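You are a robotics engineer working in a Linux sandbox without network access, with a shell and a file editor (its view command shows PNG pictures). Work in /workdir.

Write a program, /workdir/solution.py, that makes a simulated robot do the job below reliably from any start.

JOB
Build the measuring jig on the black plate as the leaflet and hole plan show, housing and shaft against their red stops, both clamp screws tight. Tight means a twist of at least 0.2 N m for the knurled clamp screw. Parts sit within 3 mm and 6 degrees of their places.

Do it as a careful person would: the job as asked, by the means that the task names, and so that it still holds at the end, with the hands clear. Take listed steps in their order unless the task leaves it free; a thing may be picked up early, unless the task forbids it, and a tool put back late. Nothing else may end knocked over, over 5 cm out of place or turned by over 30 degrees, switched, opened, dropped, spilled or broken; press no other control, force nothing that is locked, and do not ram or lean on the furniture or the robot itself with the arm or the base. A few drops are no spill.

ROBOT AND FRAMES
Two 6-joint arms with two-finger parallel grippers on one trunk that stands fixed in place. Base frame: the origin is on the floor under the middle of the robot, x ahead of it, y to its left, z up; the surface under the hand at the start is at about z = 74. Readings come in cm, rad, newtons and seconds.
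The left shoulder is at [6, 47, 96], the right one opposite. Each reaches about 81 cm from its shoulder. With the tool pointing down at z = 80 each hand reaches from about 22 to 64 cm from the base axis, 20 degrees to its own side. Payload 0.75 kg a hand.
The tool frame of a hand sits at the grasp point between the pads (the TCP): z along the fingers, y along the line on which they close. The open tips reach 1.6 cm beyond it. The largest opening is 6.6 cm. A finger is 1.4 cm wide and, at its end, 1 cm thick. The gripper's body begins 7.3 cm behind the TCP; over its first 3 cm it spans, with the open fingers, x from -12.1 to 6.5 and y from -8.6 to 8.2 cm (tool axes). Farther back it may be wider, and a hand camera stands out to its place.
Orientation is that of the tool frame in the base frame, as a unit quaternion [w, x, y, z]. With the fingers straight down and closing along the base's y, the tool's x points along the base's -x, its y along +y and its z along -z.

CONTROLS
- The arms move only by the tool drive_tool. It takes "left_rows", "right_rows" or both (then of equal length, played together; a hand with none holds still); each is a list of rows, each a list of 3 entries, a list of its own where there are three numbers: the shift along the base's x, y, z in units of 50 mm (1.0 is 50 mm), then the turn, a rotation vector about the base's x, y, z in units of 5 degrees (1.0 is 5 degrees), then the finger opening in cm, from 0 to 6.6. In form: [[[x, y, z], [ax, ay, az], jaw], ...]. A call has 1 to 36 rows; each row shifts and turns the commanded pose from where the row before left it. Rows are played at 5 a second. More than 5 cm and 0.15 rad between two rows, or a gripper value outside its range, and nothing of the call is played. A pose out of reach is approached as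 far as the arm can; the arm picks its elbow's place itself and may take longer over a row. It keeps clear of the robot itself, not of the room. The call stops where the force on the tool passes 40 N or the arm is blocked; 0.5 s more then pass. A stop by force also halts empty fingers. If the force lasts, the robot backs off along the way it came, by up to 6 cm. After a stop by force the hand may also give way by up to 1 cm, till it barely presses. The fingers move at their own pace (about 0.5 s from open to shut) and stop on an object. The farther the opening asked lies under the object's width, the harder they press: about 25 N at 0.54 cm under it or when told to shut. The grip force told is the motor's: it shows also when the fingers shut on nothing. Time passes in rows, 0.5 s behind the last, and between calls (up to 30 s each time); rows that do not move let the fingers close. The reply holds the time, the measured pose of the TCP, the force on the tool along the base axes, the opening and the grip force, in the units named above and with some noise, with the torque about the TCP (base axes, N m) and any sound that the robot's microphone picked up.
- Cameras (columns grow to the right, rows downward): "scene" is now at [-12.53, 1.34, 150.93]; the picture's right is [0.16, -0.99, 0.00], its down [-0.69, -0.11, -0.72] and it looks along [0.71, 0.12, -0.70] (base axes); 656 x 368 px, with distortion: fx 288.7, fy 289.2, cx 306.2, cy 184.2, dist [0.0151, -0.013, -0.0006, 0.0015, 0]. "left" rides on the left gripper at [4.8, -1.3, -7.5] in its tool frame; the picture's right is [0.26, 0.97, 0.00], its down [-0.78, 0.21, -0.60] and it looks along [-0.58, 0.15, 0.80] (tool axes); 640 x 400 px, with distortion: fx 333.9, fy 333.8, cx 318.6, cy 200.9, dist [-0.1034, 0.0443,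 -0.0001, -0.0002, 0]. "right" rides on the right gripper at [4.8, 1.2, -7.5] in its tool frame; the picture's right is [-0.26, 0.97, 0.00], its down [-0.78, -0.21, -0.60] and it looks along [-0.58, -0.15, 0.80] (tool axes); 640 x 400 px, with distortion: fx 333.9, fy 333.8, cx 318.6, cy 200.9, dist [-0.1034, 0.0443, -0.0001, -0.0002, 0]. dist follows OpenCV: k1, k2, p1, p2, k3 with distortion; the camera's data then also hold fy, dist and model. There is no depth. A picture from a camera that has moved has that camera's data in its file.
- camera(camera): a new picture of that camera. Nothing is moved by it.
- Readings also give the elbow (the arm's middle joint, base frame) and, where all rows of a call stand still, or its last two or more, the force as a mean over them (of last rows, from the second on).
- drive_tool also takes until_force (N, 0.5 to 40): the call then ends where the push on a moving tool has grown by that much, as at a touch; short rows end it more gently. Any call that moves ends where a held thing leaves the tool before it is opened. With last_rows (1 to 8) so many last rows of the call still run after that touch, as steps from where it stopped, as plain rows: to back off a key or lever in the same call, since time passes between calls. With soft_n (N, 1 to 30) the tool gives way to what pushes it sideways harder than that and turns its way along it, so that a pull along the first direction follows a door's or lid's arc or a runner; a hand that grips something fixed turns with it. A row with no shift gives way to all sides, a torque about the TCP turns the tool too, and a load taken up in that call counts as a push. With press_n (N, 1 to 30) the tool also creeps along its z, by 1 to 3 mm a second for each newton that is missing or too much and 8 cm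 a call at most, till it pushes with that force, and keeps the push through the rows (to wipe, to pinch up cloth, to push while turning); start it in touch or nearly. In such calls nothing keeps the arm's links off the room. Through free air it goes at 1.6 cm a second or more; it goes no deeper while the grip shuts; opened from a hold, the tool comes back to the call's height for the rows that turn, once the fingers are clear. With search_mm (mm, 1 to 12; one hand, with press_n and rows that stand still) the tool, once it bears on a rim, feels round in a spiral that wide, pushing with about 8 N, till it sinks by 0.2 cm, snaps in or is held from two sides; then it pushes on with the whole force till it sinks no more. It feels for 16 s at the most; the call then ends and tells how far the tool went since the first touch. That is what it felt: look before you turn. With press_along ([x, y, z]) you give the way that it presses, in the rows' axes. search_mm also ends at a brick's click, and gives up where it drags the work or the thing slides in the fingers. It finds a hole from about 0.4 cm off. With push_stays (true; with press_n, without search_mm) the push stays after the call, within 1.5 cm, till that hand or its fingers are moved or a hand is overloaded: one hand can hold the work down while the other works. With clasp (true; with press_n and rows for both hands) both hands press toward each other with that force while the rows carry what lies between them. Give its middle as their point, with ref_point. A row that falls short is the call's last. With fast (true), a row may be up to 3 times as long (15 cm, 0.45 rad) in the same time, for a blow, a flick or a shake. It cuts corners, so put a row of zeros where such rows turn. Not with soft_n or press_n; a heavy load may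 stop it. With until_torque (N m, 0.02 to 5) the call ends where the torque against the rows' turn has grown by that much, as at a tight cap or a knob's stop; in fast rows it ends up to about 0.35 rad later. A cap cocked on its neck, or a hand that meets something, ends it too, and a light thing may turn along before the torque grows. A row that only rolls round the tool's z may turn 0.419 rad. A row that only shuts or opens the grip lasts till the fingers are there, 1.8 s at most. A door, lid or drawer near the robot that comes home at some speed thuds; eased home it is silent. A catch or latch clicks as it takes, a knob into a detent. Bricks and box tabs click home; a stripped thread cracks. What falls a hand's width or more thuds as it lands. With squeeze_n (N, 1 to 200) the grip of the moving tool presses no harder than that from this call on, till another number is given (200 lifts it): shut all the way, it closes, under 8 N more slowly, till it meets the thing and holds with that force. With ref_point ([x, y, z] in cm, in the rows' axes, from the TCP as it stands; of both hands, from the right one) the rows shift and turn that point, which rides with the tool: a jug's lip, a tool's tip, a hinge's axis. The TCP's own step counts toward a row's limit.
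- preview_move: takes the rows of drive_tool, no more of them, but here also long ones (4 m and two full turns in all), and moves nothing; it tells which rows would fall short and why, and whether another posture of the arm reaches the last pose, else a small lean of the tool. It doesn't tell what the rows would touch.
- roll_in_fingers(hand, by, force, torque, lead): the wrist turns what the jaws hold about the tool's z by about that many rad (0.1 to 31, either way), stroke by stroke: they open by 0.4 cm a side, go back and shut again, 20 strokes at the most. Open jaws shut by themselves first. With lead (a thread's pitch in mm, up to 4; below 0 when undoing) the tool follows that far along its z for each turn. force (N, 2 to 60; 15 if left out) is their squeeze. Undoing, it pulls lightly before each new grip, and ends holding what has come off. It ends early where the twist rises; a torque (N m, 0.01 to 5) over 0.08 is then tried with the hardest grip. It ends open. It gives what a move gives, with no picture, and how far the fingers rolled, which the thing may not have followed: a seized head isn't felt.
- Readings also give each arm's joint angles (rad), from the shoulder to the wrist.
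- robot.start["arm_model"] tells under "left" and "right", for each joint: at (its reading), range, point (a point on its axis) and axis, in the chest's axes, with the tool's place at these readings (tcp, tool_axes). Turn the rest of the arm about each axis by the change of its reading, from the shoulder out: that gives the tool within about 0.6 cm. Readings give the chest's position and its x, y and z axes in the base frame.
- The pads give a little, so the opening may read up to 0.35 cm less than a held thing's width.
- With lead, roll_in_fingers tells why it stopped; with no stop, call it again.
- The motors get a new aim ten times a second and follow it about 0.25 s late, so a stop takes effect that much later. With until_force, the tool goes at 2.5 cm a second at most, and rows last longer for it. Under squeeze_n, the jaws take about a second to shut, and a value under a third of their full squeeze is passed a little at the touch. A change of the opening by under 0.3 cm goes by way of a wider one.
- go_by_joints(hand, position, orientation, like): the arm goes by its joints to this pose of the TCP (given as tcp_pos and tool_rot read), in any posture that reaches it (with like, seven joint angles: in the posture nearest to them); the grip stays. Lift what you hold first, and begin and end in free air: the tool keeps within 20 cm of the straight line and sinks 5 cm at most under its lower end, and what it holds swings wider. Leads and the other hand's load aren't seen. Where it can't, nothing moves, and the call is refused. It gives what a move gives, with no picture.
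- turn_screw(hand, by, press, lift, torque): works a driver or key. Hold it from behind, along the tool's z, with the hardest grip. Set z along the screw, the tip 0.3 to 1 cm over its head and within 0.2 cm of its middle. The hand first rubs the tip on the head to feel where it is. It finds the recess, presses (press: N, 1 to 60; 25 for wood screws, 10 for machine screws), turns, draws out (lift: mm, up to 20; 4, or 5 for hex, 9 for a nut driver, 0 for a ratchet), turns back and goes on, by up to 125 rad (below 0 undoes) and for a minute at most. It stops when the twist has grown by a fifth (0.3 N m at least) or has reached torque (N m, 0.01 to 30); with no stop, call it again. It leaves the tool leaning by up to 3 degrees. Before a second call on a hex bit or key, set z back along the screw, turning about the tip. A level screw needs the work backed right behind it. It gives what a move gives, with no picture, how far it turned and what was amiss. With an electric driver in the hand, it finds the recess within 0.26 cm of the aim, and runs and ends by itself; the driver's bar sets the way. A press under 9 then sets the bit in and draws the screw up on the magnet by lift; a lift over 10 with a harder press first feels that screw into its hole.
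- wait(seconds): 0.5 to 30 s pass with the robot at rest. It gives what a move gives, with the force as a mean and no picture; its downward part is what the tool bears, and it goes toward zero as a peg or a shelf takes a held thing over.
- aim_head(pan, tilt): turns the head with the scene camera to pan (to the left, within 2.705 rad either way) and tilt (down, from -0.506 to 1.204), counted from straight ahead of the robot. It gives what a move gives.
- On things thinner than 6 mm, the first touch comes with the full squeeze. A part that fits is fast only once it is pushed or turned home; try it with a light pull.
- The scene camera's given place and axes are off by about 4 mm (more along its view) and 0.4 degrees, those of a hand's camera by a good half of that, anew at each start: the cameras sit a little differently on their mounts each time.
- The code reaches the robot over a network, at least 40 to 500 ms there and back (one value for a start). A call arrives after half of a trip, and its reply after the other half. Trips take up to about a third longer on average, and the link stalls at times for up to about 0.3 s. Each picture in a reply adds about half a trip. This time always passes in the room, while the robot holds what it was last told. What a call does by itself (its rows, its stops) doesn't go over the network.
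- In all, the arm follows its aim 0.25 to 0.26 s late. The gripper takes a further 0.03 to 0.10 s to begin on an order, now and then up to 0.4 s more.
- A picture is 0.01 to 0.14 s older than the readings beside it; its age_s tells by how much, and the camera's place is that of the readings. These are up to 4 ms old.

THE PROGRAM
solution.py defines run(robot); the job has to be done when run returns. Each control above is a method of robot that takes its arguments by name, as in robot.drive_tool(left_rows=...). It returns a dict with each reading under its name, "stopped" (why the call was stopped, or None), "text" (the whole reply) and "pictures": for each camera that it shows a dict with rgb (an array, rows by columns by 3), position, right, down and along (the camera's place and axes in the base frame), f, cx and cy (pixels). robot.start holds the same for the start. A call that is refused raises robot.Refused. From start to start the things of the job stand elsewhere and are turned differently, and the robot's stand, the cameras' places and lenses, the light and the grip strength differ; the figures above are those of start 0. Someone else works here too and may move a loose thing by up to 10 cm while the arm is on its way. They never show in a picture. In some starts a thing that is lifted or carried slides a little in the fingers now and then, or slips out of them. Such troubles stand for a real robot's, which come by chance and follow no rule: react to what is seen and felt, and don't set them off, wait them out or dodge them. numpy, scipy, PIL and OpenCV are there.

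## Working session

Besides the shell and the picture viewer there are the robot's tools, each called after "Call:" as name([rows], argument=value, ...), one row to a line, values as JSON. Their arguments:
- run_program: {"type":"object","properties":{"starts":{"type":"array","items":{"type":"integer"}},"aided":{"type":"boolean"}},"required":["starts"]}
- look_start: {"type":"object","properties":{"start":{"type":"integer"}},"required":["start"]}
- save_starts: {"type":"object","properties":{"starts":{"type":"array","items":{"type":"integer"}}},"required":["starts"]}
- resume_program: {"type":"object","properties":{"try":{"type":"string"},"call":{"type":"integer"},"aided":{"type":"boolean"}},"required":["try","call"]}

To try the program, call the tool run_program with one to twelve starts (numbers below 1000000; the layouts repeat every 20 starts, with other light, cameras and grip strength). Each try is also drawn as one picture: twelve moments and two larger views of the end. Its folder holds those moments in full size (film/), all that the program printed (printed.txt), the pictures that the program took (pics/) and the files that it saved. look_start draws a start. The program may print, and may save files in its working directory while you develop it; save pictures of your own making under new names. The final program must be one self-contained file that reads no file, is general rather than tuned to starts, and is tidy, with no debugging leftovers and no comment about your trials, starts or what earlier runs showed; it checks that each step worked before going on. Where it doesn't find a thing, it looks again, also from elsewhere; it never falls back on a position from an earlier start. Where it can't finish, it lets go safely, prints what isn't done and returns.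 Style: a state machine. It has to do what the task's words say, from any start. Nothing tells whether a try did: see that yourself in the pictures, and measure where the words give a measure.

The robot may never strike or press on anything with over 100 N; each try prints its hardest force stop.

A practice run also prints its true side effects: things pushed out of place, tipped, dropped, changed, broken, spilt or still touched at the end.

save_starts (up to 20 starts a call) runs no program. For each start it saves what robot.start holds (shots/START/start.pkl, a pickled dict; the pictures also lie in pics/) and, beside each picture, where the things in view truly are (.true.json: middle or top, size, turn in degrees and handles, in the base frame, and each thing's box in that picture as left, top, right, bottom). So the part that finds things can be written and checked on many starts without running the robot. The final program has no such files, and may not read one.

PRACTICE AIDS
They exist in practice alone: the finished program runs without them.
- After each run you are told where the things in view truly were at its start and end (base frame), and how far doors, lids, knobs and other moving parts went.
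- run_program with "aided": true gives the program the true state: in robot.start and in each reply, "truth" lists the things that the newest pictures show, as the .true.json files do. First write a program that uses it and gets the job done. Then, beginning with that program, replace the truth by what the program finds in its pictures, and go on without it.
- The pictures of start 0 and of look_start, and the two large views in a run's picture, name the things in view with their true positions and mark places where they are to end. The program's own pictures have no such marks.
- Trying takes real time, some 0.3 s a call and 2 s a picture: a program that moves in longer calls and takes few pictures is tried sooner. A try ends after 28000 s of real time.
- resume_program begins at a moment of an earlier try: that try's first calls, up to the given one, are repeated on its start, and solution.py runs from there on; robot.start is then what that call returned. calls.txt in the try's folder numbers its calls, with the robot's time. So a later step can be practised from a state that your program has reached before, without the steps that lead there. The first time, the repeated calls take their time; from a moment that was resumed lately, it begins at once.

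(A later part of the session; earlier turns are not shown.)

```bash
cd /workdir && cat src/s10_geometry.py src/s15_shapes.py
```

```text
"""Builds the measuring jig on the hole plate with two soft arms and three cameras.

Lengths are in cm and angles in rad. Poses are 4x4 matrices, often stacked along leading axes.
The world frame is the plate's: origin in the middle of its top face, x away from the robot,
y to the left and z up.
"""
import collections
import itertools

import cv2
import numpy as np
from scipy.optimize import least_squares
from scipy.spatial import ConvexHull
from scipy.spatial.transform import Rotation

X, Y, Z = 0, 1, 2
DEG = np.pi / 180
UP = np.array([0.0, 0.0, 1.0])


# ---------------------------------------------------------------------------------------------
# Geometry
# ---------------------------------------------------------------------------------------------

def turn(axis, angle):
    """Pose(s) that turn about one coordinate axis."""
    angle = np.asarray(angle, float)
    i, j = (axis + 1) % 3, (axis + 2) % 3
    out = np.zeros(angle.shape + (4, 4))
    out[..., axis, axis] = out[..., 3, 3] = 1
    out[..., i, i] = out[..., j, j] = np.cos(angle)
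    out[..., j, i] = np.sin(angle)
    out[..., i, j] = -np.sin(angle)
    return out


def shift(x=0.0, y=0.0, z=0.0):
    """Pose(s) that only shift."""
    offset = np.stack(np.broadcast_arrays(x, y, z), -1)
    out = np.tile(np.eye(4), offset.shape[:-1] + (1, 1))
    out[..., :3, 3] = offset
    return out


def pose_from(rotation, position):
    out = shift(*position)
    out[:3, :3] = rotation
    return out


def place(pose):
    return pose[..., :3, 3]


def inverse(pose):
    out = np.zeros_like(pose)
    out[..., :3, :3] = np.swapaxes(pose[..., :3, :3], -1, -2)
    out[..., :3, 3] = -(out[..., :3, :3] @ pose[..., :3, 3:])[..., 0]
    out[..., 3, 3] = 1
    return out


def apply(pose, points):
    """Points (n, 3) carried by the pose(s)."""
    moved = pose[..., :3, :].reshape(-1, 4) @ np.vstack([np.transpose(points), np.ones(len(points))])
    return np.swapaxes(moved.reshape(pose.shape[:-2] + (3, len(points))), -1, -2)


def moved(pose, offset):
    """The pose(s) shifted along the outer axes."""
    return shift(*np.moveaxis(offset, -1, 0)) @ pose


def nudged(pose, step):
    """The pose shifted by step[:3] and turned about its own origin by step[3:], in outer axes."""
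    rotation = Rotation.from_rotvec(step[3:]).as_matrix()
    return pose_from(rotation @ pose[:3, :3], place(pose) + step[:3])


def gap(start, end):
    """The step for which nudged(start, step) is end."""
    rotation = end[..., :3, :3] @ np.swapaxes(start[..., :3, :3], -1, -2)
    return np.concatenate([place(end) - place(start), Rotation.from_matrix(rotation).as_rotvec()], -1)


def length(vectors):
    return np.sqrt(np.einsum('...i,...i', vectors, vectors))


def unit(vectors):
    return vectors / np.maximum(length(vectors), 1e-9)[..., None]


def grid(*axes):
    """All combinations of the given values, one to a row."""
    return np.stack(np.meshgrid(*axes, indexing='ij'), -1).reshape(-1, len(axes)).astype(float)


class Lookup:
    """A function of space, worked out once on a lattice."""

    def __init__(self, function, low, high, step):
        axes = [np.arange(a, b + step, step) for a, b in zip(low, high)]
        self.low, self.step, self.size = np.array(low), step, np.array([len(axis) for axis in axes])
        self.points = grid(*axes)
        self.values = function(self.points).reshape(self.size)

    def __call__(self, points):
        cells = [(points[..., axis] / self.step + (0.5 - low / self.step)).astype(int) for axis, low in enumerate(self.low)]
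        return self.values.ravel()[np.ravel_multi_index(cells, self.size, mode='clip')]


# ---------------------------------------------------------------------------------------------
# Kinematics, in the frame of a shoulder. Joints: waist, upper arm from the vertical, bend of
# the elbow, roll of the forearm, pitch of the wrist, spin of the hand.
# ---------------------------------------------------------------------------------------------

UPPER_ARM, FOREARM, HAND = 30.594, 30.0, 19.97
ELBOW_CRANK = 0.1974
JOINT_LOW = np.array([-2.2, -1.2, 0.25, -2.0, 0.25, -2.98])
JOINT_HIGH = np.array([2.2, 1.38, 2.7, 2.0, 2.13, 2.98])
FLANGE = turn(Y, np.pi / 2)


def links(joints):
    """Poses of elbow, wrist and tool."""
    waist, upper, bend, roll, pitch, spin = np.moveaxis(joints, -1, 0)
    elbow = turn(Z, waist) @ turn(Y, upper) @ shift(z=UPPER_ARM) @ turn(Y, bend - np.pi / 2)
    wrist = elbow @ shift(x=FOREARM) @ turn(X, roll)
    return elbow, wrist, wrist @ turn(Y, pitch) @ turn(X, spin) @ FLANGE @ shift(z=HAND)


def forward(joints):
    return links(joints)[2]


def backward(tool):
    """Joints for the tool pose(s); beyond the reach the elbow comes out straight."""
    wrist = place(tool) - HAND * tool[..., :3, Z]
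    waist = np.arctan2(wrist[..., Y], wrist[..., X])
    span = np.clip(length(wrist), 1.0, UPPER_ARM + FOREARM)
    bend = np.arccos(np.clip((span ** 2 - UPPER_ARM ** 2 - FOREARM ** 2) / (2 * UPPER_ARM * FOREARM), -1, 1))
    upper = (np.arctan2(length(wrist[..., :2]), wrist[..., Z])
             - np.arctan2(FOREARM * np.sin(bend), UPPER_ARM + FOREARM * np.cos(bend)))
    rest = turn(Y, np.pi / 2 - upper - bend) @ turn(Z, -waist) @ tool @ FLANGE.T
    return np.stack([waist, upper, bend, np.arctan2(rest[..., 1, 0], -rest[..., 2, 0]),
                     np.arccos(np.clip(rest[..., 0, 0], -1, 1)), np.arctan2(rest[..., 0, 1], rest[..., 0, 2])], -1)


def weight_torques(joints, load=0.0):
    """Rough torque (N m) of the arm's weight and of a load (kg) about each joint."""
    elbow, wrist, tool = links(joints)
    torques = np.zeros(np.shape(joints))
    weights = [(place(elbow) / 2, 0.8, 1), ((place(elbow) + place(wrist)) / 2, 0.75, 2),
               ((place(wrist) + place(tool)) / 2, 0.8, 4), (place(tool), load, 4)]
    axes = [(1, elbow[..., :3, Y], 0.0), (2, elbow[..., :3, Y], place(elbow)),
            (3, wrist[..., :3, X], place(wrist)), (4, wrist[..., :3, Y], place(wrist))]
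    for (centre, mass, last), (joint, axis, pivot) in itertools.product(weights, axes):
        if joint <= last:
            lever = centre - pivot
            torques[..., joint] += 0.0981 * mass * (lever[..., X] * axis[..., Y] - lever[..., Y] * axis[..., X])
    return torques


# ---------------------------------------------------------------------------------------------
# Shapes, each a union of convex pieces
# ---------------------------------------------------------------------------------------------

def circle(radius, z=0.0, x=0.0, y=0.0, count=24):
    angles = (np.arange(count) + 0.5) * 2 * np.pi / count
    return np.c_[x + radius * np.cos(angles), y + radius * np.sin(angles), np.full(count, z)]


def lathe(*profile):
    """Corners of a turned piece, given as (radius, z) pairs."""
    return np.vstack([circle(radius, z) for radius, z in profile])


def rod(radius, bottom, top, chamfer=0.0):
    return lathe((radius - chamfer, bottom), (radius, bottom + chamfer), (radius, top - chamfer), (radius - chamfer, top))


def sphere(radius, z):
    heights = np.linspace(-1, 1, 202)[1:-1]
    angles, widths = np.arange(200) * np.pi * (3 - 5 ** 0.5), np.sqrt(1 - heights ** 2)
    return np.c_[widths * np.cos(angles), widths * np.sin(angles), heights] * radius * 1.012 + [0, 0, z]


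def prism(outline, axis, low, high):
    return np.vstack([np.insert(np.array(outline, float), axis, end, axis=1) for end in (low, high)])


class Shape:
    """`marks` are (radius, z, x, y, facing) of the rims of holes, which show but are no obstacle."""

    def __init__(self, pieces, marks=(), spacing=0.25):
        self.corners = np.vstack(pieces)
        self.centre = (self.corners.min(0) + self.corners.max(0)) / 2
        self.radius = length(self.corners - self.centre).max()
        hulls = [ConvexHull(piece) for piece in pieces]
        self.planes = [np.unique(hull.equations.round(6), axis=0) for hull in hulls]
        rows = []
        for hull, own in zip(hulls, self.planes):
            found = np.vstack([self.along_edge(*hull.points[np.delete(hull.simplices[face], k)],
                                               *hull.equations[[face, other], :3], spacing)
                               for (face, k), other in np.ndenumerate(hull.neighbors)
                               if face < other and hull.equations[face, :3] @ hull.equations[other, :3] < 0.9999])
            for planes in self.planes:
                if planes is not own:
                    found = found[(found[:, :3] @ planes[:, :3].T + planes[:, 3]).max(1) > 0.01]
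            rows.append(found)
        self.skin = np.vstack([self.corners] + [found[:, :3] for found in rows])
        self.skin = self.skin[np.unique((self.skin / spacing).round(), axis=0, return_index=True)[1]]
        for radius, z, x, y, facing in marks:
            rim = circle(radius, z, x, y, 16)
            rows += [self.along_edge(a, b, [0, 0, facing], [0, 0, facing], spacing) for a, b in zip(rim, np.roll(rim, 1, 0))]
        rows = np.vstack(rows)
        self.points, self.tangents, self.first, self.second = np.split(rows[:, :12], 4, axis=1)
        self.lengths = rows[:, 12]
        bend = (self.first * self.second).sum(1)
        self.sharp = (bend < 0.82) | (bend > 0.99999)

    @staticmethod
    def along_edge(start, end, first, second, spacing):
        count = int(length(end - start) / spacing) + 1
        points = start + (np.arange(count)[:, None] + 0.5) / count * (end - start)
        return np.c_[points, np.tile(np.r_[unit(end - start), first, second, length(end - start) / count], (count, 1))]

    def distance(self, points):
        """Distance to the shape, negative inside; a little short off its corners."""
        return np.min([(planes[:, :3] @ points.T + planes[:, 3:]).max(0) for planes in self.planes], axis=0)

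    def entry(self, eye, rays, grow=0.0):
        """How far along each ray the shape, grown by a margin, begins; infinite for a miss."""
        nearest = np.full(len(rays), np.inf)
        for planes in self.planes:
            outside = planes[:, :3] @ eye + planes[:, 3] - grow + 1e-9
            rates = (planes[:, :3] / -outside[:, None]) @ rays.T
            enters = rates[outside > 0].min(0, initial=1e6)
            hit = enters > rates[outside < 0].max(0, initial=1e-9)
            nearest[hit] = np.minimum(nearest[hit], 1 / enters[hit])
        return nearest

    def edges(self, eye):
        """Indices of the edge points that show from here, the directions across them, and which of
        them lie on the outline, where that direction points outward."""
        sight = self.points - eye
        first, second = (sight * self.first).sum(1) < 0, (sight * self.second).sum(1) < 0
        index = np.nonzero((first != second) | (first & self.sharp))[0]
        index = index[self.entry(eye, sight[index], -0.015) > 1 - 0.03 / length(sight[index])]
        across = unit(np.cross(self.tangents[index], sight[index]))
        across *= np.where((across * (self.first + self.second)[index]).sum(1) < 0, -1, 1)[:, None]
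        return index, across, np.isinf(self.entry(eye, sight[index] + 0.06 * across))


def box(half_x, half_y, bottom, top):
    return grid([-half_x, half_x], [-half_y, half_y], [bottom, top])


# Parts that go into a hole have their origin where the spigot begins, and z up.
SPIGOT = lathe((0.32, -1.2), (0.39, -1.05), (0.39, 0))
REST = Shape([SPIGOT, rod(0.9, 0, 2.0, 0.07)])
STOP = Shape([SPIGOT, lathe((0.59, 0), (0.59, 4.25), (0.42, 4.42))])
HEEL = Shape([SPIGOT, rod(0.79, 0, 3.19), lathe((0.3, 3.19), (0.3, 3.68), (0.2, 3.8))])
BALL = Shape([SPIGOT, lathe((0.9, 0), (0.9, 1.4), (0.29, 1.8)), rod(0.29, 1.8, 3.6), sphere(1.0, 4.42)])
VEE = Shape([SPIGOT] + [prism([(0, 0), (side * 1.4, 0), (side * 1.4, 3.0), (side * 1.13, 3.0), (0, 1.87)], Y, -0.7, 0.7)
                        for side in (-1, 1)])
HOUSING = Shape([grid([-4.1, 6.7], [-4.2, 2.4], [0, 1.2]), rod(1.75, 1.2, 2.8)], [(1.07, 2.8, 0, 0, 1)], 0.4)
SHAFT = Shape([rod(0.8, -5.03, 5.03), rod(1.2, -1.3, 1.3)], spacing=0.35)
STRAP = Shape([prism([(x, side * y) for x, y in ((-3.8, 0.6), (-2.65, 0.9), (3.8, 0.9)) for side in (-1, 1)], Z, 0, 1)],
              [(radius, z, x, 0, 2 * z - 1) for radius, x in ((0.45, 0), (0.35, 3)) for z in (0, 1)], 0.3)
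SCREW = Shape([rod(0.34, -4.95, 0), rod(0.8, 0, 0.9), rod(1.3, 0.9, 2.1)])

# What stays where it is. The plate's origin is on its top, that of the others on the table.
TABLE = -2.0
PLATE = Shape([box(8.25, 14.3, TABLE, 0), box(8.25, 16.4, TABLE, TABLE + 0.35)], spacing=1.0)
PIN_RACK = Shape([box(10.65, 7.6, 0, 2.1), box(10.65, 9.0, 0, 0.4)], spacing=0.8)
SCREW_RACK = Shape([box(1.5, 5.05, 0, 3.75), box(1.5, 6.6, 0, 0.4)], spacing=0.5)
CRADLE = Shape([box(6.2, 2.2, 0, 0.25)] + [box(0.45, 0.3, 0.25, 1.55) + at for at in grid([-3.8, 3.8], [-1.15, 1.15], [0])],
               spacing=0.5)
SHEET = Shape([prism([(0, 0), (14.85, 25.9), (15.5, 25.9), (19, 0)], Y, -21, 21)], spacing=3.0)

# The robot's own deck (base frame); the foot of an arm and a parked arm (frame of its shoulder).
DECK = Shape([grid([-45, 18.5], [-68, 68], [76, 83.3])], spacing=10.0)
TURRET = Shape([rod(9.5, -13, 4)], spacing=5.0)
PARKED_ARM = Shape([grid([-10, 37], [-10, 10], [-4, 36])], spacing=10.0)

# The finger on the tool's +y side with the gripper shut, and the rest of the hand.
FINGER_PIECES = [np.vstack([grid([-0.25, 0.75], [0.03, 0.28], [1.8]), grid([-2.6, 2.35], [0.6, 3.0], [-5.3]),
                            grid([-2.9, 2.65], [1.2], [-5.3])]),
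                 np.vstack([grid([-2.3, 2.2], [0.8, 2.7], [-4.2]), grid([-2.9, 2.85], [0.6, 3.0], [-5.3]),
                            grid([-2.4, 2.4], [0.6, 4.0], [-7.3])])]
FINGERS = {side: Shape([piece * [1, side, 1] for piece in FINGER_PIECES], spacing=0.5) for side in (-1, 1)}


def finger_bodies(tool, opening):
    return [(shape, tool @ shift(y=side * opening / 2)) for side, shape in FINGERS.items()]


def hull_points(corners, spacing):
    """Points all over the faces of a convex piece, about `spacing` apart."""
    hull, points = ConvexHull(corners), []
    for a, b, c in hull.points[hull.simplices]:
        shares = grid(*[np.linspace(0, 1, int(2 * max(length(b - a), length(c - a)) / spacing) + 2)] * 2)
        points.append(a + shares[shares.sum(1) < 1.001] @ [b - a, c - a])
    points = np.vstack([hull.points[hull.vertices]] + points)
    first = np.unique((points / spacing).round(), axis=0, return_index=True)[1]
    return points[np.union1d(first, np.arange(len(hull.vertices)))]


FINGER_POINTS = np.vstack([hull_points(FINGER_PIECES[0], 0.7), hull_points(FINGER_PIECES[1], 1.5)])
PALM_POINTS = np.vstack([hull_points(grid(*sides), spacing) for *sides, spacing in (
    ([-2.7, 2.2], [-8.6, 8.6], [-10, -7.3], 1.6), ([2.2, 6.5], [-2.9, 2.9], [-10.3, -7.3], 1.5),
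    ([-12.1, -6.5], [-2.4, 2.4], [-14.3, -9.7], 2.0), ([-6.5, 2.5], [-3.5, 3.5], [-23, -10], 3.5))])


def hand_points(opening):
    """Points on the hand in the tool frame, and the room (cm) that each needs around it."""
    finger = FINGER_POINTS + [0, opening / 2, 0]
    points = np.vstack([finger, finger * [1, -1, 1], PALM_POINTS])
    return points, np.interp(points[:, Z], [-10, -5, 1.8], [0.9, 0.35, 0.1])


def clearance(poses, points, needs, bodies, floor=TABLE, enough=1.0):
    """For each pose: how much more room than they need its points have, up to `enough`."""
    world, needs = apply(poses, points), np.broadcast_to(needs, len(points))
    room = np.minimum(world[..., Z] - floor - needs, enough)
    for shape, pose in bodies:
        corners = apply(pose, shape.corners)
        low, high = corners.min(0) - enough - 1, corners.max(0) + enough + 1
        i, j = np.nonzero((world[..., Z] < high[Z]) & (world[..., Y] > low[Y]) & (world[..., Y] < high[Y]))
        near = (world[i, j, X] > low[X]) & (world[i, j, X] < high[X])
        i, j = i[near], j[near]
        room[i, j] = np.minimum(room[i, j], shape.distance(apply(inverse(pose), world[i, j])) - needs[j])
    return room.min(-1)
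```

```bash
cd /workdir && cat src/s20_arm.py src/s30_view.py
```

```text
# ---------------------------------------------------------------------------------------------
# One arm: its calibrated model and a controller that allows for the friction in its joints
# ---------------------------------------------------------------------------------------------

FULL_OPENING = 6.6
READ_JOINTS = [0, 1, 3, 4, 5, 6]
SAGGING_JOINTS = [1, 2, 3, 4]
OFFSETS, LENS, SAG, FOOT = slice(0, 6), slice(6, 12), slice(12, 16), slice(16, 22)
ERROR_SPREAD = np.repeat([0.04, 0.18, 0.004, 0.002, 0.35, 0.005], [6, 3, 3, 4, 3, 3])
EASY_JOINTS = [0, 3, 4, 5]
LAG_RANGE = np.array([0.006, 0.03, 0.02, 0.008, 0.008, 0.008])


class Setback(Exception):
    """A step did not work; the state machine looks again and tries anew."""


def camera_pose(picture):
    """Where the robot says that the camera of this picture is, in the base frame."""
    axes = np.array([picture['right'], picture['down'], picture['along']]).T
    return pose_from(Rotation.from_matrix(axes).as_matrix(), picture['position'])


class Arm:
    """`errors` holds how far the joints' readings, the camera's mount and the arm's foot are off,
    and how much the links sag. `trim` is what the latest sight of the plate added to the joints."""

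    def __init__(self, robot, side):
        self.robot, self.side = robot, side
        chest = np.array(robot.start['chest position'])
        self.shoulder = shift(*(chest + robot.start['arm_model'][side]['point'][1]))
        self.mount = inverse(self.read_tool(robot.start)) @ camera_pose(robot.start['pictures'][side])
        self.base = np.eye(4)
        self.errors, self.trim = np.zeros(len(ERROR_SPREAD)), np.zeros(6)
        self.load, self.jaw = 0.0, FULL_OPENING
        self.held, self.grip = None, None
        self.lag_learnt = np.zeros((2, 6))
        self.take(robot.start)
        self.aim, self.aim_known = self.joints.copy(), False

    def read_tool(self, reply):
        w, x, y, z = reply[self.side + '_tool_rot']
        return pose_from(Rotation.from_quat([x, y, z, w]).as_matrix(), reply[self.side + '_tcp_pos'])

    def take(self, reply):
        self.reply = reply
        self.joints = backward(inverse(self.shoulder) @ self.read_tool(reply))
        self.opening = reply[self.side + '_opening']

    def bending(self, joints, errors, load):
        angles = np.zeros(np.shape(joints)) + errors[OFFSETS]
        angles[..., SAGGING_JOINTS] += errors[SAG] * weight_torques(joints, load)[..., SAGGING_JOINTS]
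        return angles

    def foot(self, base, errors):
        return nudged(base @ self.shoulder, errors[FOOT])

    def tool(self, joints=None):
        """True pose of the tool in the world at these readings."""
        joints = self.joints if joints is None else joints
        return self.foot(self.base, self.errors) @ forward(joints + self.trim + self.bending(joints, self.errors, self.load))

    def joints_for(self, tool):
        """The readings at which the tool truly has this pose."""
        true = backward(inverse(self.foot(self.base, self.errors)) @ tool)
        joints = true - self.trim - self.bending(true - self.errors[OFFSETS], self.errors, self.load)
        joints[..., 2] = np.where(true[..., 2] > 0, joints[..., 2], 0.0)
        return joints

    def lens(self, errors=None):
        """True pose of the camera in the tool frame."""
        return nudged(self.mount, (self.errors if errors is None else errors)[LENS])

    def lag(self, joints, way):
        """How far the command must lie from the joints for them to slide the given way (-1 or 1)."""
        torque = weight_torques(joints, self.load)
        middle = torque * [0, -2.65, -1.6, 0, -1.0, 0] + [0, -6, 0, 0, 0, 0]
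        half = np.abs(torque) * [0, 1.45, 2.3, 0, 1.0, 0] + [2, 8.5, 1, 2.5, 2.5, 2.5]
        return (middle + way * half) / 1000 + np.where(way > 0, self.lag_learnt[1], self.lag_learnt[0])

    def play(self, aims, jaws=None, **options):
        """Send the command through these joint angles, one to a row unless that is too long a step.
        Returns whether all rows were played."""
        jaws = np.full(len(aims), self.jaw) if jaws is None else jaws
        rows = []
        for aim, jaw in zip(aims, jaws):
            step = gap(forward(self.aim), forward(aim))
            count = int(max(length(step[:3]) / 4.5, length(step[3:]) / 0.14)) + 1
            poses = forward(np.linspace(self.aim, aim, count + 1))
            rows += [[(s[:3] / 5).tolist(), (s[3:] / DEG / 5).tolist(), float(jaw)] for s in gap(poses[:-1], poses[1:])]
            self.aim = aim
        self.jaw = float(jaws[-1])
        for first in range(0, len(rows), 36):
            self.take(self.robot.drive_tool(**{self.side + '_rows': rows[first:first + 36]}, **options))
            if self.reply['stopped'] or any('out of reach' in key or 'fall' in key for key in self.reply):
                self.lose_aim()
                return False
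        return True

    def lose_aim(self):
        self.aim = self.joints + (self.lag(self.joints, -1) + self.lag(self.joints, 1)) / 2
        self.aim_known = False

    def find_aim(self):
        """In free air: set the command to a known pose close to where the hand is."""
        joints = np.clip(self.joints + self.lag(self.joints, -1), JOINT_LOW, JOINT_HIGH)
        tool = self.shoulder @ forward(joints)
        x, y, z, w = Rotation.from_matrix(tool[:3, :3]).as_quat()
        self.take(self.robot.go_by_joints(hand=self.side, position=place(tool).tolist(), orientation=[w, x, y, z],
                                          like=self.reply[self.side + '_joint angles']))
        self.aim, self.aim_known = joints, True

    def follow(self, path, learn=True, **options):
        """Lead the joints through these readings. Each joint's slack is taken up before it turns."""
        before = self.joints
        path = np.vstack([before, path])
        lag = np.clip(self.aim - before, self.lag(before, -1), self.lag(before, 1))
        aims, way = [], np.zeros(6)
        for k in range(1, len(path)):
            ahead = path[min(k + 2, len(path) - 1)] - path[k - 1]
            way = np.where(np.abs(ahead) > 0.0006, np.sign(ahead), way)
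            lag = np.where(way != 0, self.lag(path[k], way), lag)
            if k == 1 and len(path) > 2:
                aims.append(before + lag)
            aims.append(path[k] + lag)
        if not self.play(aims + aims[-1:], **options):
            return False
        if learn:
            miss = np.clip(path[-1] - self.joints, -0.01, 0.01) * [0.5, 0.8, 0.7, 0.4, 0.4, 0.4]
            self.lag_learnt += np.array([way < 0, way > 0]) * miss
            self.lag_learnt = np.clip(self.lag_learnt, -LAG_RANGE, LAG_RANGE)
        return True

    def line(self, goal, pace=0.6):
        """Readings along the straight way from the tool's pose to the goal, `pace` cm to a row."""
        start = self.tool()
        step = gap(start, goal)
        count = int(max(length(step[:3]) / pace, length(step[3:]) / 0.1)) + 1
        return self.joints_for(np.array([nudged(start, step * k / count) for k in range(1, count + 1)]))

    def slide(self, goal, pace=0.6, **options):
        path = self.line(goal, pace)
        if (path[:, 2] < 0.15).any() or (np.abs(path[:, 5]) > 3.04).any():
            raise Setback('a move would leave the reach of the arm')
        if not self.follow(path, **options):
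            raise Setback('the %s arm was stopped: %s' % (self.side, self.reply['stopped'] or 'out of reach'))

    def settle(self, goal, point=np.eye(4), across=0.06, height=0.15, tries=6):
        """Correct until `point` (in the tool frame) is where the goal puts it. Returns the miss."""
        for _ in range(tries):
            now = self.tool() @ point
            miss = gap(now, goal @ point)
            if abs(miss[Z]) > height or length(miss[3:]) > 1.2 * DEG:
                self.follow([self.joints_for(goal)])
            elif length(miss[:2]) > across:
                rates = gap(now, self.tool(self.joints + 0.001 * np.eye(6)[EASY_JOINTS]) @ point) / 0.001
                weights = np.array([30, 30, 4, 30, 30, 30])
                system = np.vstack([rates.T * weights[:, None], 40 * np.eye(4)])
                joints = self.joints.copy()
                joints[EASY_JOINTS] += np.linalg.lstsq(system, np.r_[miss * weights, np.zeros(4)], rcond=None)[0]
                self.follow([joints])
            else:
                break
        return gap(self.tool() @ point, goal @ point)

    def set_jaw(self, opening, rows=3, **options):
        self.play([self.aim] * rows, np.full(rows, opening), **options)


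# ---------------------------------------------------------------------------------------------
# Pictures, and the plate's ringed holes as the measure for all cameras
# ---------------------------------------------------------------------------------------------

PITCH = 3.0
HOLES = {row + str(column + 1): np.array([(2 - r) * PITCH, (4 - column) * PITCH, 0.0])
         for r, row in enumerate('ABCDE') for column in range(9)}
THREADED = ('B6', 'D4')
PLAIN_HOLES = np.array([at for name, at in HOLES.items() if name not in THREADED])
RING_STEP = 0.04


def sample(image, pixels):
    """The image's values at these (..., 2) sub-pixel places."""
    flat = pixels.reshape(-1, 2).astype(np.float32)
    padded = np.pad(flat, ((0, -len(flat) % 512 + 512), (0, 0))).reshape(-1, 512, 2)
    values = cv2.remap(image, padded, None, cv2.INTER_LINEAR, borderMode=cv2.BORDER_REPLICATE)
    return values.reshape((-1,) + image.shape[2:])[:len(flat)].reshape(pixels.shape[:-1] + image.shape[2:])


def peak_offset(before, at, after):
    """Where the parabola through three samples peaks, counted from the middle one."""
    return np.clip((before - after) / np.minimum(2 * (before - 2 * at + after), -1e-9), -0.5, 0.5)


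class Camera:
    """A lens at a pose in the world."""

    def __init__(self, picture, pose):
        self.pose = pose
        self.size = np.array(picture['rgb'].shape[1::-1])
        self.focal = np.array([picture['f'], picture.get('fy', picture['f'])])
        self.centre = np.array([picture['cx'], picture['cy']])
        self.distortion = np.array(picture.get('dist', np.zeros(5)))

    def pixels(self, points, pose=None):
        pose = self.pose if pose is None else pose
        local = inverse(pose)[:3].astype(points.dtype)
        local = local[:, :3] @ points.reshape(-1, 3).T + local[:, 3:]
        x, y = np.clip(local[:2] / np.maximum(local[2], 1e-3), -4, 4)
        (k1, k2, p1, p2, k3), (fx, fy), (cx, cy) = self.distortion.tolist(), self.focal.tolist(), self.centre.tolist()
        square = np.minimum(x * x + y * y, 2.5)
        scale = 1 + square * (k1 + square * (k2 + square * k3)) + 2 * (p2 * x + p1 * y)
        pixels = np.array([(x * scale + p2 * square) * fx + cx, (y * scale + p1 * square) * fy + cy])
        return pixels.T.reshape(points.shape[:-1] + (2,))

    def inside(self, pixels, margin=2):
        (width, height), x, y = self.size - 1 - margin, pixels[..., 0], pixels[..., 1]
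        return (x >= margin) & (x <= width) & (y >= margin) & (y <= height)

    def rays(self, pixels):
        matrix = np.array([[self.focal[0], 0, self.centre[0]], [0, self.focal[1], self.centre[1]], [0, 0, 1]])
        flat = cv2.undistortPoints(np.array(pixels, float).reshape(-1, 1, 2), matrix, self.distortion)[:, 0]
        return unit(np.c_[flat, np.ones(len(flat))]) @ self.pose[:3, :3].T

    def on_level(self, pixels, height):
        """Where the rays through these pixels come down to this height."""
        rays = self.rays(pixels)
        return place(self.pose) + rays * ((height - self.pose[Z, 3]) / np.minimum(rays[:, Z], -1e-3))[:, None]


def ring_template():
    radius = length(grid(*[np.arange(-18, 19) * RING_STEP] * 2)).reshape(37, 37)
    return cv2.GaussianBlur(np.select([radius < 0.48, radius < 0.64], [0, 1], 0.25).astype(np.float32), (0, 0), 1.3)


RING = ring_template()


def find_rings(view, pose, holes, reach):
    """The holes whose rings show within `reach` of where they should, and their pixels."""
    half = 18 + int(reach / RING_STEP)
    patch = grid(*[np.arange(-half, half + 1) * RING_STEP] * 2, [0]).reshape(2 * half + 1, 2 * half + 1, 3)
    holes = holes[view.inside(view.pixels(holes, pose), 8) & (unit(place(pose) - holes)[:, Z] > 0.15)]
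    found, spots = [], []
    for hole in holes:
        match = cv2.matchTemplate(sample(view.grey, view.pixels(hole + patch, pose)), RING, cv2.TM_CCOEFF_NORMED)
        i, j = np.unravel_index(match.argmax(), match.shape)
        if match[i, j] > 0.7 and 0 < min(i, j) and max(i, j) < len(match) - 1:
            offset = [i + peak_offset(*match[i - 1:i + 2, j]), j + peak_offset(*match[i, j - 1:j + 2])]
            found.append(hole)
            spots.append(hole + np.r_[(np.array(offset) - (half - 18)) * RING_STEP, 0])
    return np.reshape(found, (-1, 3)), view.pixels(np.reshape(spots, (-1, 3)), pose)


def resect(view, pose, points, pixels, spread):
    """The camera pose that shows the points at these pixels, within `spread` (cm, rad) of the
    given one. Also returns the root of the information that the points give, and their misses."""
    def misses(step):
        return (view.pixels(points, nudged(pose, step)) - pixels).ravel() / 0.25

    fit = least_squares(lambda step: np.r_[misses(step), step / np.repeat(spread, 3)], np.zeros(6),
                        loss='soft_l1', x_scale=[1] * 3 + [0.05] * 3, max_nfev=40)
    return nudged(pose, fit.x), fit.jac[:-6], length(misses(fit.x).reshape(-1, 2)) * 0.25


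def guess_from_lattice(view):
    """A first camera pose for an arm that is not calibrated yet: lock on to the lattice of rings,
    then count off the holes by the plate's ends and its two brass rings."""
    step = 2 * RING_STEP
    xs, ys = np.arange(-13, 13, step), np.arange(-19, 19, step)
    pixels = view.pixels(grid(xs, ys, [0])).reshape(len(xs), len(ys), 2)
    match = cv2.matchTemplate(sample(view.grey, pixels), RING[::2, ::2], cv2.TM_CCOEFF_NORMED)
    match *= view.inside(pixels[9:-9, 9:-9], 8)
    i, j = np.nonzero((match > 0.68) & (match == cv2.dilate(match, np.ones((15, 15)))))
    spots = pixels[i + 9, j + 9]
    if len(spots) < 10:
        return None
    pose, seen = view.pose, view.on_level(spots, 0)
    seed = seen[(np.abs(length(seen[:, None] - seen) - PITCH) < 0.5).sum(1).argmax()]
    node = np.round(seed / PITCH) * PITCH
    pose = shift(*(node - seed)) @ pose
    for radius in (5, 7.5, 11, 30):
        view.pose, given = pose, view.pose
        seen, view.pose = view.on_level(spots, 0), given
        nodes = np.round(seen / PITCH) * PITCH
        near = (length(seen - nodes) < 0.8) & (length(nodes - node) < radius)
        pose = resect(view, pose, nodes[near], spots[near], (2.0, 0.1))[0]
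    circle = 0.62 * np.c_[np.cos(np.arange(12) * 30 * DEG), np.sin(np.arange(12) * 30 * DEG), np.zeros(12)]
    choices = []
    for move in grid(np.arange(-2, 3), np.arange(-2, 3), [0]) * PITCH:
        on_plate = (np.abs(nodes[near] + move) < [7, 13, 1]).all(1)
        rings = np.array([HOLES[name] for name in THREADED])[:, None] + circle - move
        colour = np.median(sample(view.rgb, view.pixels(rings, pose)), 1).astype(float)
        brass = ((colour[:, 0] > 1.35 * colour[:, 2] + 10) & (colour[:, 1] > 1.2 * colour[:, 2])).sum()
        choices.append((3 * brass - 2 * (~on_plate).sum(), brass, tuple(move)))
    choices.sort(reverse=True)
    if choices[0][1] == 0 or choices[0][0] < choices[1][0] + 2:
        return None
    return shift(*choices[0][2]) @ pose


def pose_from_rings(view, pose, holes, spread):
    """Refine a camera pose on the rings; None if too few of them show."""
    for reach in (0.55, 0.16):
        points, pixels = find_rings(view, pose, holes, reach)
        if len(points) < 4:
            return None
        pose, root, misses = resect(view, pose, points, pixels, spread)
    return (pose, root, len(points)) if np.median(misses) < 0.5 else None


class Calibration:
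    """Fits the arms' errors and the robot's place in the world to all sightings of the plate."""

    def __init__(self, arms, base):
        self.arms, self.first_base, self.sightings = arms, base, []
        self.values = np.zeros(4 + len(arms) * len(ERROR_SPREAD))
        self.spread = np.r_[1.5, 1.5, 0.4, 0.04, np.tile(ERROR_SPREAD, len(arms))]
        self.install()

    def unpack(self, values):
        return shift(*values[:3]) @ turn(Z, values[3]) @ self.first_base, values[4:].reshape(len(self.arms), -1)

    def install(self):
        base, errors = self.unpack(self.values)
        for arm, own in zip(self.arms, errors):
            arm.base, arm.errors, arm.trim = base, own, np.zeros(6)

    def count(self, arm):
        return sum(sighting[0] is arm for sighting in self.sightings)

    def add(self, arm, pose, root):
        covariance = np.linalg.inv(root.T @ root + 1e-3 * np.eye(6)) + np.diag([0.03 ** 2] * 3 + [0.001 ** 2] * 3)
        self.sightings.append((arm, arm.joints, arm.load, pose, np.linalg.cholesky(np.linalg.inv(covariance)).T))
        groups = [[np.array(column) for column in list(zip(*[s for s in self.sightings if s[0] is one]))[1:]]
                  for one in self.arms]

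        def misses(scaled):
            base, errors = self.unpack(scaled * self.spread)
            out = [scaled]
            for one, own, group in zip(self.arms, errors, groups):
                if group:
                    joints, loads, poses, weights = group
                    model = one.foot(base, own) @ forward(joints + one.bending(joints, own, loads)) @ one.lens(own)
                    out.append((weights @ gap(poses, model)[..., None]).ravel())
            return np.concatenate(out)

        self.values = least_squares(misses, self.values / self.spread, loss='soft_l1', f_scale=2.5,
                                    max_nfev=12).x * self.spread
        self.install()
```

```bash
cd /workdir && cat src/s35_fit.py src/s42_kinds.py
```

```text
# ---------------------------------------------------------------------------------------------
# Fitting shapes to the edges in pictures
# ---------------------------------------------------------------------------------------------

def ramp(values, low, high):
    return np.clip((values - low) / (high - low), 0, 1)


def hidden(bodies, eye, points, grow=0.05):
    """Which points have one of the (shape, pose) bodies between them and the eye."""
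    covered = np.zeros(len(points), bool)
    for shape, pose in bodies:
        local = apply(inverse(pose), np.vstack([eye, points]))
        sight = local[1:] - local[0]
        nearest = np.clip(sight @ (shape.centre - local[0]) / (sight * sight).sum(1), 0, 1)
        near = length(local[0] + nearest[:, None] * sight - shape.centre) < shape.radius + grow
        if near.any():
            covered[near] |= shape.entry(local[0], sight[near], grow) < 1 - (3 * grow + 0.1) / length(sight[near])
    return covered


class View(Camera):
    """A picture; `fingers` are the bodies of the hand that took it, and `slack` is how far (cm) the
    picture may be out of line with others."""

    def __init__(self, picture, pose, fingers=(), slack=0.04):
        super().__init__(picture, pose)
        self.rgb, self.fingers, self.slack = picture['rgb'], list(fingers), slack
        self.grey = cv2.cvtColor(self.rgb, cv2.COLOR_RGB2GRAY).astype(np.float32)
        self.smooth = cv2.GaussianBlur(self.rgb.astype(np.float32), (0, 0), 0.7)

    def shows(self, points, bodies=(), margin=3):
        seen = self.inside(self.pixels(points), margin)
        seen[seen] = ~(hidden(self.fingers, place(self.pose), points[seen], 0.1)
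                       | hidden(bodies, place(self.pose), points[seen]))
        return seen

    def contrast(self, profiles):
        """Strength of the steps along colour profiles; a change of hue counts more than one of shade."""
        mean = profiles.mean(-2, keepdims=True) + 12
        steps = (profiles[..., 2:, :] - profiles[..., :-2, :]) / length(mean)[..., None]
        shade = (steps * unit(mean)).sum(-1)
        return np.sqrt(shade ** 2 + 6 * np.maximum((steps * steps).sum(-1) - shade ** 2, 0))


class HandView(View):
    """A picture from a hand's camera. It follows later changes of the arm's calibration."""

    def __init__(self, arm):
        self.picture = arm.robot.camera(camera=arm.side)['pictures'][arm.side]
        arm.joints = backward(inverse(arm.shoulder) @ camera_pose(self.picture) @ inverse(arm.mount))
        self.arm, self.joints, self.opening = arm, arm.joints, arm.opening
        super().__init__(self.picture, np.eye(4))
        self.update()

    def update(self):
        self.tool = self.arm.tool(self.joints)
        self.pose, self.fingers = self.tool @ self.arm.lens(), finger_bodies(self.tool, self.opening)


class Edges:
    """The edge points of a posed shape that one view shows."""

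    def __init__(self, view, shape, pose, bodies):
        index, across, outline = shape.edges(apply(inverse(pose), place(view.pose)[None])[0])
        seen = view.shows(apply(pose, shape.points[index]), bodies)
        index, self.view, self.outline = index[seen], view, outline[seen]
        self.points, self.across = shape.points[index], across[seen]
        sight = unit(apply(pose, self.points) - place(view.pose))
        self.lengths = shape.lengths[index] * length(np.cross(shape.tangents[index] @ pose[:3, :3].T, sight))
        self.weights = self.lengths * np.where(self.outline, 1.0, 0.5)
        self.offset = np.zeros(3)

    def search(self, pose, reach):
        """For each point: where it is, the way across, how far that way (cm) the likeliest edge
        lies, that edge's strength from 0 to 1, and the size of a pixel."""
        points, across = apply(pose, self.points) + self.offset, self.across @ pose[:3, :3].T
        pixels = self.view.pixels(points)
        way = (self.view.pixels(points + 0.01 * across) - pixels) / 0.01
        pixel = 1 / np.maximum(length(way), 1e-3)
        way *= pixel[:, None]
        spread = max(reach / np.median(pixel), 1.3)
        steps = np.arange(-int(2 * spread) - 2, int(2 * spread) + 3)
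        line = pixels[:, None] + steps[:, None] * way[:, None]
        sideways = way[:, None, ::-1] * [1.5, -1.5]
        profiles = sample(self.view.smooth, np.array([line - sideways, line, line + sideways]))
        strength = self.view.contrast(profiles.mean(0))
        middle = strength[:, 1:-1]
        peaks = (middle >= strength[:, :-2]) & (middle > strength[:, 2:])
        merit = peaks * middle / (middle + 0.15) * np.exp(-0.5 * (steps[2:-2] / spread) ** 2)
        best, rows = merit.argmax(1), np.arange(len(points))
        found = steps[best + 2] + peak_offset(*(strength[rows, best + k] for k in range(3)))
        return points, across, found * pixel, ramp(middle[rows, best], 0.03, 0.14) * peaks[rows, best], pixel


def fit(shape, pose, views, spread, bodies=(), reaches=(0.3, 0.2, 0.12, 0.07, 0.05), prior=None):
    """Move the pose onto the edges in the views, within `spread` (3 cm, 3 rad; outer axes) of the
    prior. Returns the pose, the share of its edges that are there, and their total length."""
    middle = shift(*shape.centre)
    prior = (pose if prior is None else prior) @ middle
    offsets = np.zeros((len(views), 3))
    for stage, reach in enumerate(reaches):
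        if stage % 2 == 0:
            sets = [Edges(view, shape, pose, bodies) for view in views]
        rates, misses, weights, sizes = [], [], [], []
        for k, edges in enumerate(sets):
            if len(edges.points):
                edges.offset = offsets[k]
                points, across, found, strength, pixel = edges.search(pose, reach)
                rate = np.zeros((len(points), 6 + offsets.size))
                rate[:, :6] = np.c_[across, np.cross(points - place(pose @ middle), across)]
                rate[:, 6 + 3 * k:9 + 3 * k] = across
                rates.append(rate), misses.append(found), sizes.append(np.hypot(0.02, 0.45 * pixel))
                weights.append(np.c_[edges.weights, strength])
        if not rates:
            return pose, 0.0, 0.0
        rates, misses, (weights, strength), sizes = np.vstack(rates), np.hstack(misses), np.vstack(weights).T, np.hstack(sizes)
        stiffness = 1 / np.r_[spread, np.repeat([view.slack for view in views], 3)] ** 2
        pull = np.r_[gap(pose @ middle, prior), -offsets.ravel()]
        step = np.zeros(len(pull))
        for scale in (1.0, 0.6, 0.4, 0.4):
            outlying = ((misses - rates @ step) / np.maximum(scale * reach, 1.3 * sizes)) ** 2
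            trust = weights * strength / sizes ** 2 / (1 + outlying) ** 2
            step = np.linalg.solve(rates.T * trust @ rates + np.diag(stiffness), rates.T @ (trust * misses) + stiffness * pull)
        pose = nudged(pose @ middle, step[:6]) @ inverse(middle)
        offsets += step[6:].reshape(-1, 3)
    support = strength * np.exp(-0.5 * ((misses - rates @ step) / (2 * sizes)) ** 2)
    return pose, (weights @ support) / weights.sum(), weights.sum()


# ---------------------------------------------------------------------------------------------
# The kinds of things, the ways to hold them, and their places in the jig
# ---------------------------------------------------------------------------------------------

UPRIGHT, ON_SIDE, ON_FACE, UPSIDE_DOWN = np.eye(4), turn(Y, 90 * DEG), turn(X, 90 * DEG), turn(Y, np.pi)
FINGERS_DOWN = turn(Y, np.pi)
ROUND, HALF_TURNS = turn(Z, np.arange(0, 360, 15) * DEG), turn(Z, [0, np.pi])
RANDOM = np.random.default_rng(1)
PAD = np.array([0.25, 0.0, 1.0])
JAW_ROOM = 1.2
LEANS = np.union1d(np.linspace(-135, 135, 25), [-39.5, 39.5])
STEEP = LEANS[np.abs(LEANS) < 50]


def grips(x, z, width, cost=0.0, spins=(0,), leans=LEANS, depths=slice(3)):
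    """The (tool pose, width, cost) of ways to take a thing by this point of it. The fingers close
    along its y, turned by a spin; they lean away from its z, and hold it more or less near their ends."""
    return [(shift(x, 0, z) @ turn(Z, spin * DEG) @ turn(Y, lean * DEG) @ FINGERS_DOWN @ shift(*-PAD) @ shift(z=-short),
             width, cost + risk)
            for spin in spins for lean in leans for short, risk in ((0, 0), (0.35, 0.4), (0.62, 1.2))[depths]]


class Kind:
    """`lies` are the ways in which it comes to rest, `twins` the poses in which it looks the same.
    Its `stances` are the twins and, at a cost, poses `askew` from which it rights itself."""

    def __init__(self, name, shape, colour, count, lies, twins, holds=(), spigot=0.0, mass=0.03, askew=()):
        self.name, self.shape, self.colour, self.count = name, shape, colour, count
        self.lies, self.twins, self.spigot, self.mass = lies, np.array(twins), spigot, mass
        self.round, self.loose = len(twins) > 2, len(holds) > 0
        self.stances = np.vstack([self.twins] + [self.twins @ pose for pose in askew])
        self.stance_costs = np.where(np.arange(len(self.stances)) < len(twins), 0.0, 2.5)
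        points = RANDOM.uniform(shape.corners.min(0) - 1.3, shape.corners.max(0) + 1.3, (12000, 3))
        depth = -shape.distance(points)
        self.filling = points[(depth > 0.05) & (depth < 0.4)][:90]
        self.halo = points[(depth < -0.3) & (depth > -1.0)][:90]
        self.feet = shape.skin[RANDOM.permutation(len(shape.skin))[:70]]
        holds = [hold for hold in holds if shape.distance(apply(hold[0], hand_points(hold[1] + 0.1)[0])).min() > 0]
        self.holds, self.widths, self.hold_costs = (np.array([hold[k] for hold in holds]) for k in range(3))

    def levelled(self, pose):
        """The same pose; for a round thing, turned about its axis till its y is level."""
        return pose @ turn(Z, np.arctan2(pose[Z, Y], pose[Z, X])) if self.round else pose

    def nearest_twin(self, pose, other):
        """Of the poses that look like this one, the one that is turned most like the other."""
        poses = pose @ self.twins
        best = poses[np.einsum('tij,ij->t', poses[:, :3, :3], other[:3, :3]).argmax()]
        rest = inverse(best) @ other
        return best @ turn(Z, np.arctan2(rest[Y, X] - rest[X, Y], rest[X, X] + rest[Y, Y])) if self.round else best


class Thing:
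    """`seat` is the place in the jig that it has been put in, if any."""

    def __init__(self, kind, pose):
        self.kind, self.shape, self.pose = kind, kind.shape, pose
        self.seat, self.mishaps = None, 0

    def middle(self):
        return apply(self.pose, self.shape.centre[None])[0]


PIN_RACKS = Kind('pin rack', PIN_RACK, 'grey', 1, [UPRIGHT], HALF_TURNS)
SCREW_RACKS = Kind('screw rack', SCREW_RACK, 'grey', 1, [UPRIGHT], HALF_TURNS)
CRADLES = Kind('cradle', CRADLE, 'grey', 1, [UPRIGHT], HALF_TURNS)
RESTS = Kind('rest post', REST, 'blue', 3, [UPRIGHT, ON_SIDE, UPSIDE_DOWN], ROUND, grips(0, 1.2, 1.8), 1.2)
STOPS = Kind('stop pin', STOP, 'red', 4, [UPRIGHT, ON_SIDE], ROUND, grips(0, 2.0, 1.2) + grips(0, 3.3, 1.2, 0.4), 1.2)
HEELS = Kind('heel post', HEEL, 'green', 2, [UPRIGHT, ON_SIDE], ROUND, grips(0, 1.6, 1.6) + grips(0, 2.4, 1.6, 0.3), 1.2)
BALLS = Kind('reference ball', BALL, 'grey', 1, [UPRIGHT, ON_SIDE], ROUND,
             grips(0, 1.05, 1.8, leans=LEANS[np.abs(LEANS) > 30]) + grips(0, 1.05, 1.8, 1.5, leans=STEEP) + grips(0, 4.42, 2.0, 5.0), 1.2)
VEES = Kind('vee block', VEE, 'grey', 2, [UPRIGHT, ON_SIDE, ON_FACE, UPSIDE_DOWN], HALF_TURNS,
            grips(0, 1.2, 1.4) + grips(0, 1.5, 2.8, 0.2, [90]) + grips(0, 2.2, 2.8, 0.4, [90]), 1.2, 0.07)
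SHAFTS = Kind('shaft', SHAFT, 'yellow', 1, [ON_SIDE], np.vstack([ROUND, UPSIDE_DOWN @ ROUND]),
              grips(0, 0, 2.4, leans=90 + STEEP), mass=0.23)
HOUSINGS = Kind('housing', HOUSING, 'grey', 1, [UPRIGHT], [UPRIGHT],
                grips(0, 2.45, 3.5, 0, range(0, 360, 15), STEEP, slice(1)), mass=0.26)
STRAPS = Kind('strap', STRAP, 'yellow', 2, [UPRIGHT, ON_FACE], [UPRIGHT, shift(z=1) @ turn(X, np.pi)],
              sum((grips(x, 0.97, 1.8, cost, [0, 180], STEEP) for x, cost in ((2, 0), (3.1, 0.5), (0, 0.7), (-2.2, 1.5))), []),
              mass=0.08, askew=shift(z=0.5) @ turn(X, [-0.1, 0.1]) @ shift(z=-0.5))
SCREWS = Kind('clamp screw', SCREW, 'grey', 2, [turn(Y, 81 * DEG), UPSIDE_DOWN], ROUND, grips(0, 1.5, 2.6), 3.7, 0.07)
LOOKALIKES = [(PIN_RACKS,), (HOUSINGS, CRADLES, SCREW_RACKS), (STOPS,), (RESTS,), (HEELS,), (SHAFTS, STRAPS),
              (HOUSINGS, CRADLES, SCREW_RACKS), (BALLS, SCREWS, VEES)]
ALL_KINDS = list(dict.fromkeys(sum(LOOKALIKES, ())))


class Seat:
    """A pose for a thing. Its point `tip` enters a hole (or takes a pin) by `depth`; it comes down
    from `hover` above that, and in the end it is pushed against stops along `push`."""

    def __init__(self, kind, pose, name=None, tip=(0, 0, 0), depth=0.0, hover=1.8, push=(0, 0, 0)):
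        self.kind, self.pose, self.name = kind, pose, name
        self.tip, self.depth, self.hover, self.push = shift(*tip), depth, hover, np.array(push, float)

    def miss(self, pose):
        """The step from this seat to a thing's pose."""
        return gap(self.kind.nearest_twin(self.pose, pose), pose)


def in_hole(kind, hole, yaw=0.0):
    return Seat(kind, shift(*HOLES[hole]) @ turn(Z, yaw * DEG), hole, (0, 0, -kind.spigot), kind.spigot)


def on_heel(hole, yaw):
    return Seat(STRAPS, shift(*HOLES[hole]) @ shift(z=3.2) @ turn(Z, yaw * DEG), hole, (3, 0, 0), 0.6)


def on_thread(hole):
    """A screw that stands on the mouth of its thread."""
    return Seat(SCREWS, shift(*HOLES[hole]) @ shift(z=4.95), hole, (0, 0, -4.95), 4.2)


# The hole plan, in the order of the leaflet's steps.
JIG = ([in_hole(RESTS, hole) for hole in ('B3', 'B5', 'C4')]
       + [in_hole(STOPS, hole) for hole in ('A3', 'A5', 'A9', 'C2')]
       + [in_hole(HEELS, hole) for hole in ('B7', 'E4')]
       + [in_hole(BALLS, 'E1'), in_hole(VEES, 'B9', 90), in_hole(VEES, 'D9', 90),
          Seat(SHAFTS, shift(0.37, -12, 3.0) @ ON_SIDE, 'the vees', hover=2.7, push=(1, 0, 0)),
          Seat(HOUSINGS, shift(3.0, 4.3, 2.0) @ turn(Z, -90 * DEG), 'the rests', hover=3.0, push=(1, 1, 0)),
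          on_heel('B6', -90), on_heel('D4', 180), on_thread('B6'), on_thread('D4')])
```

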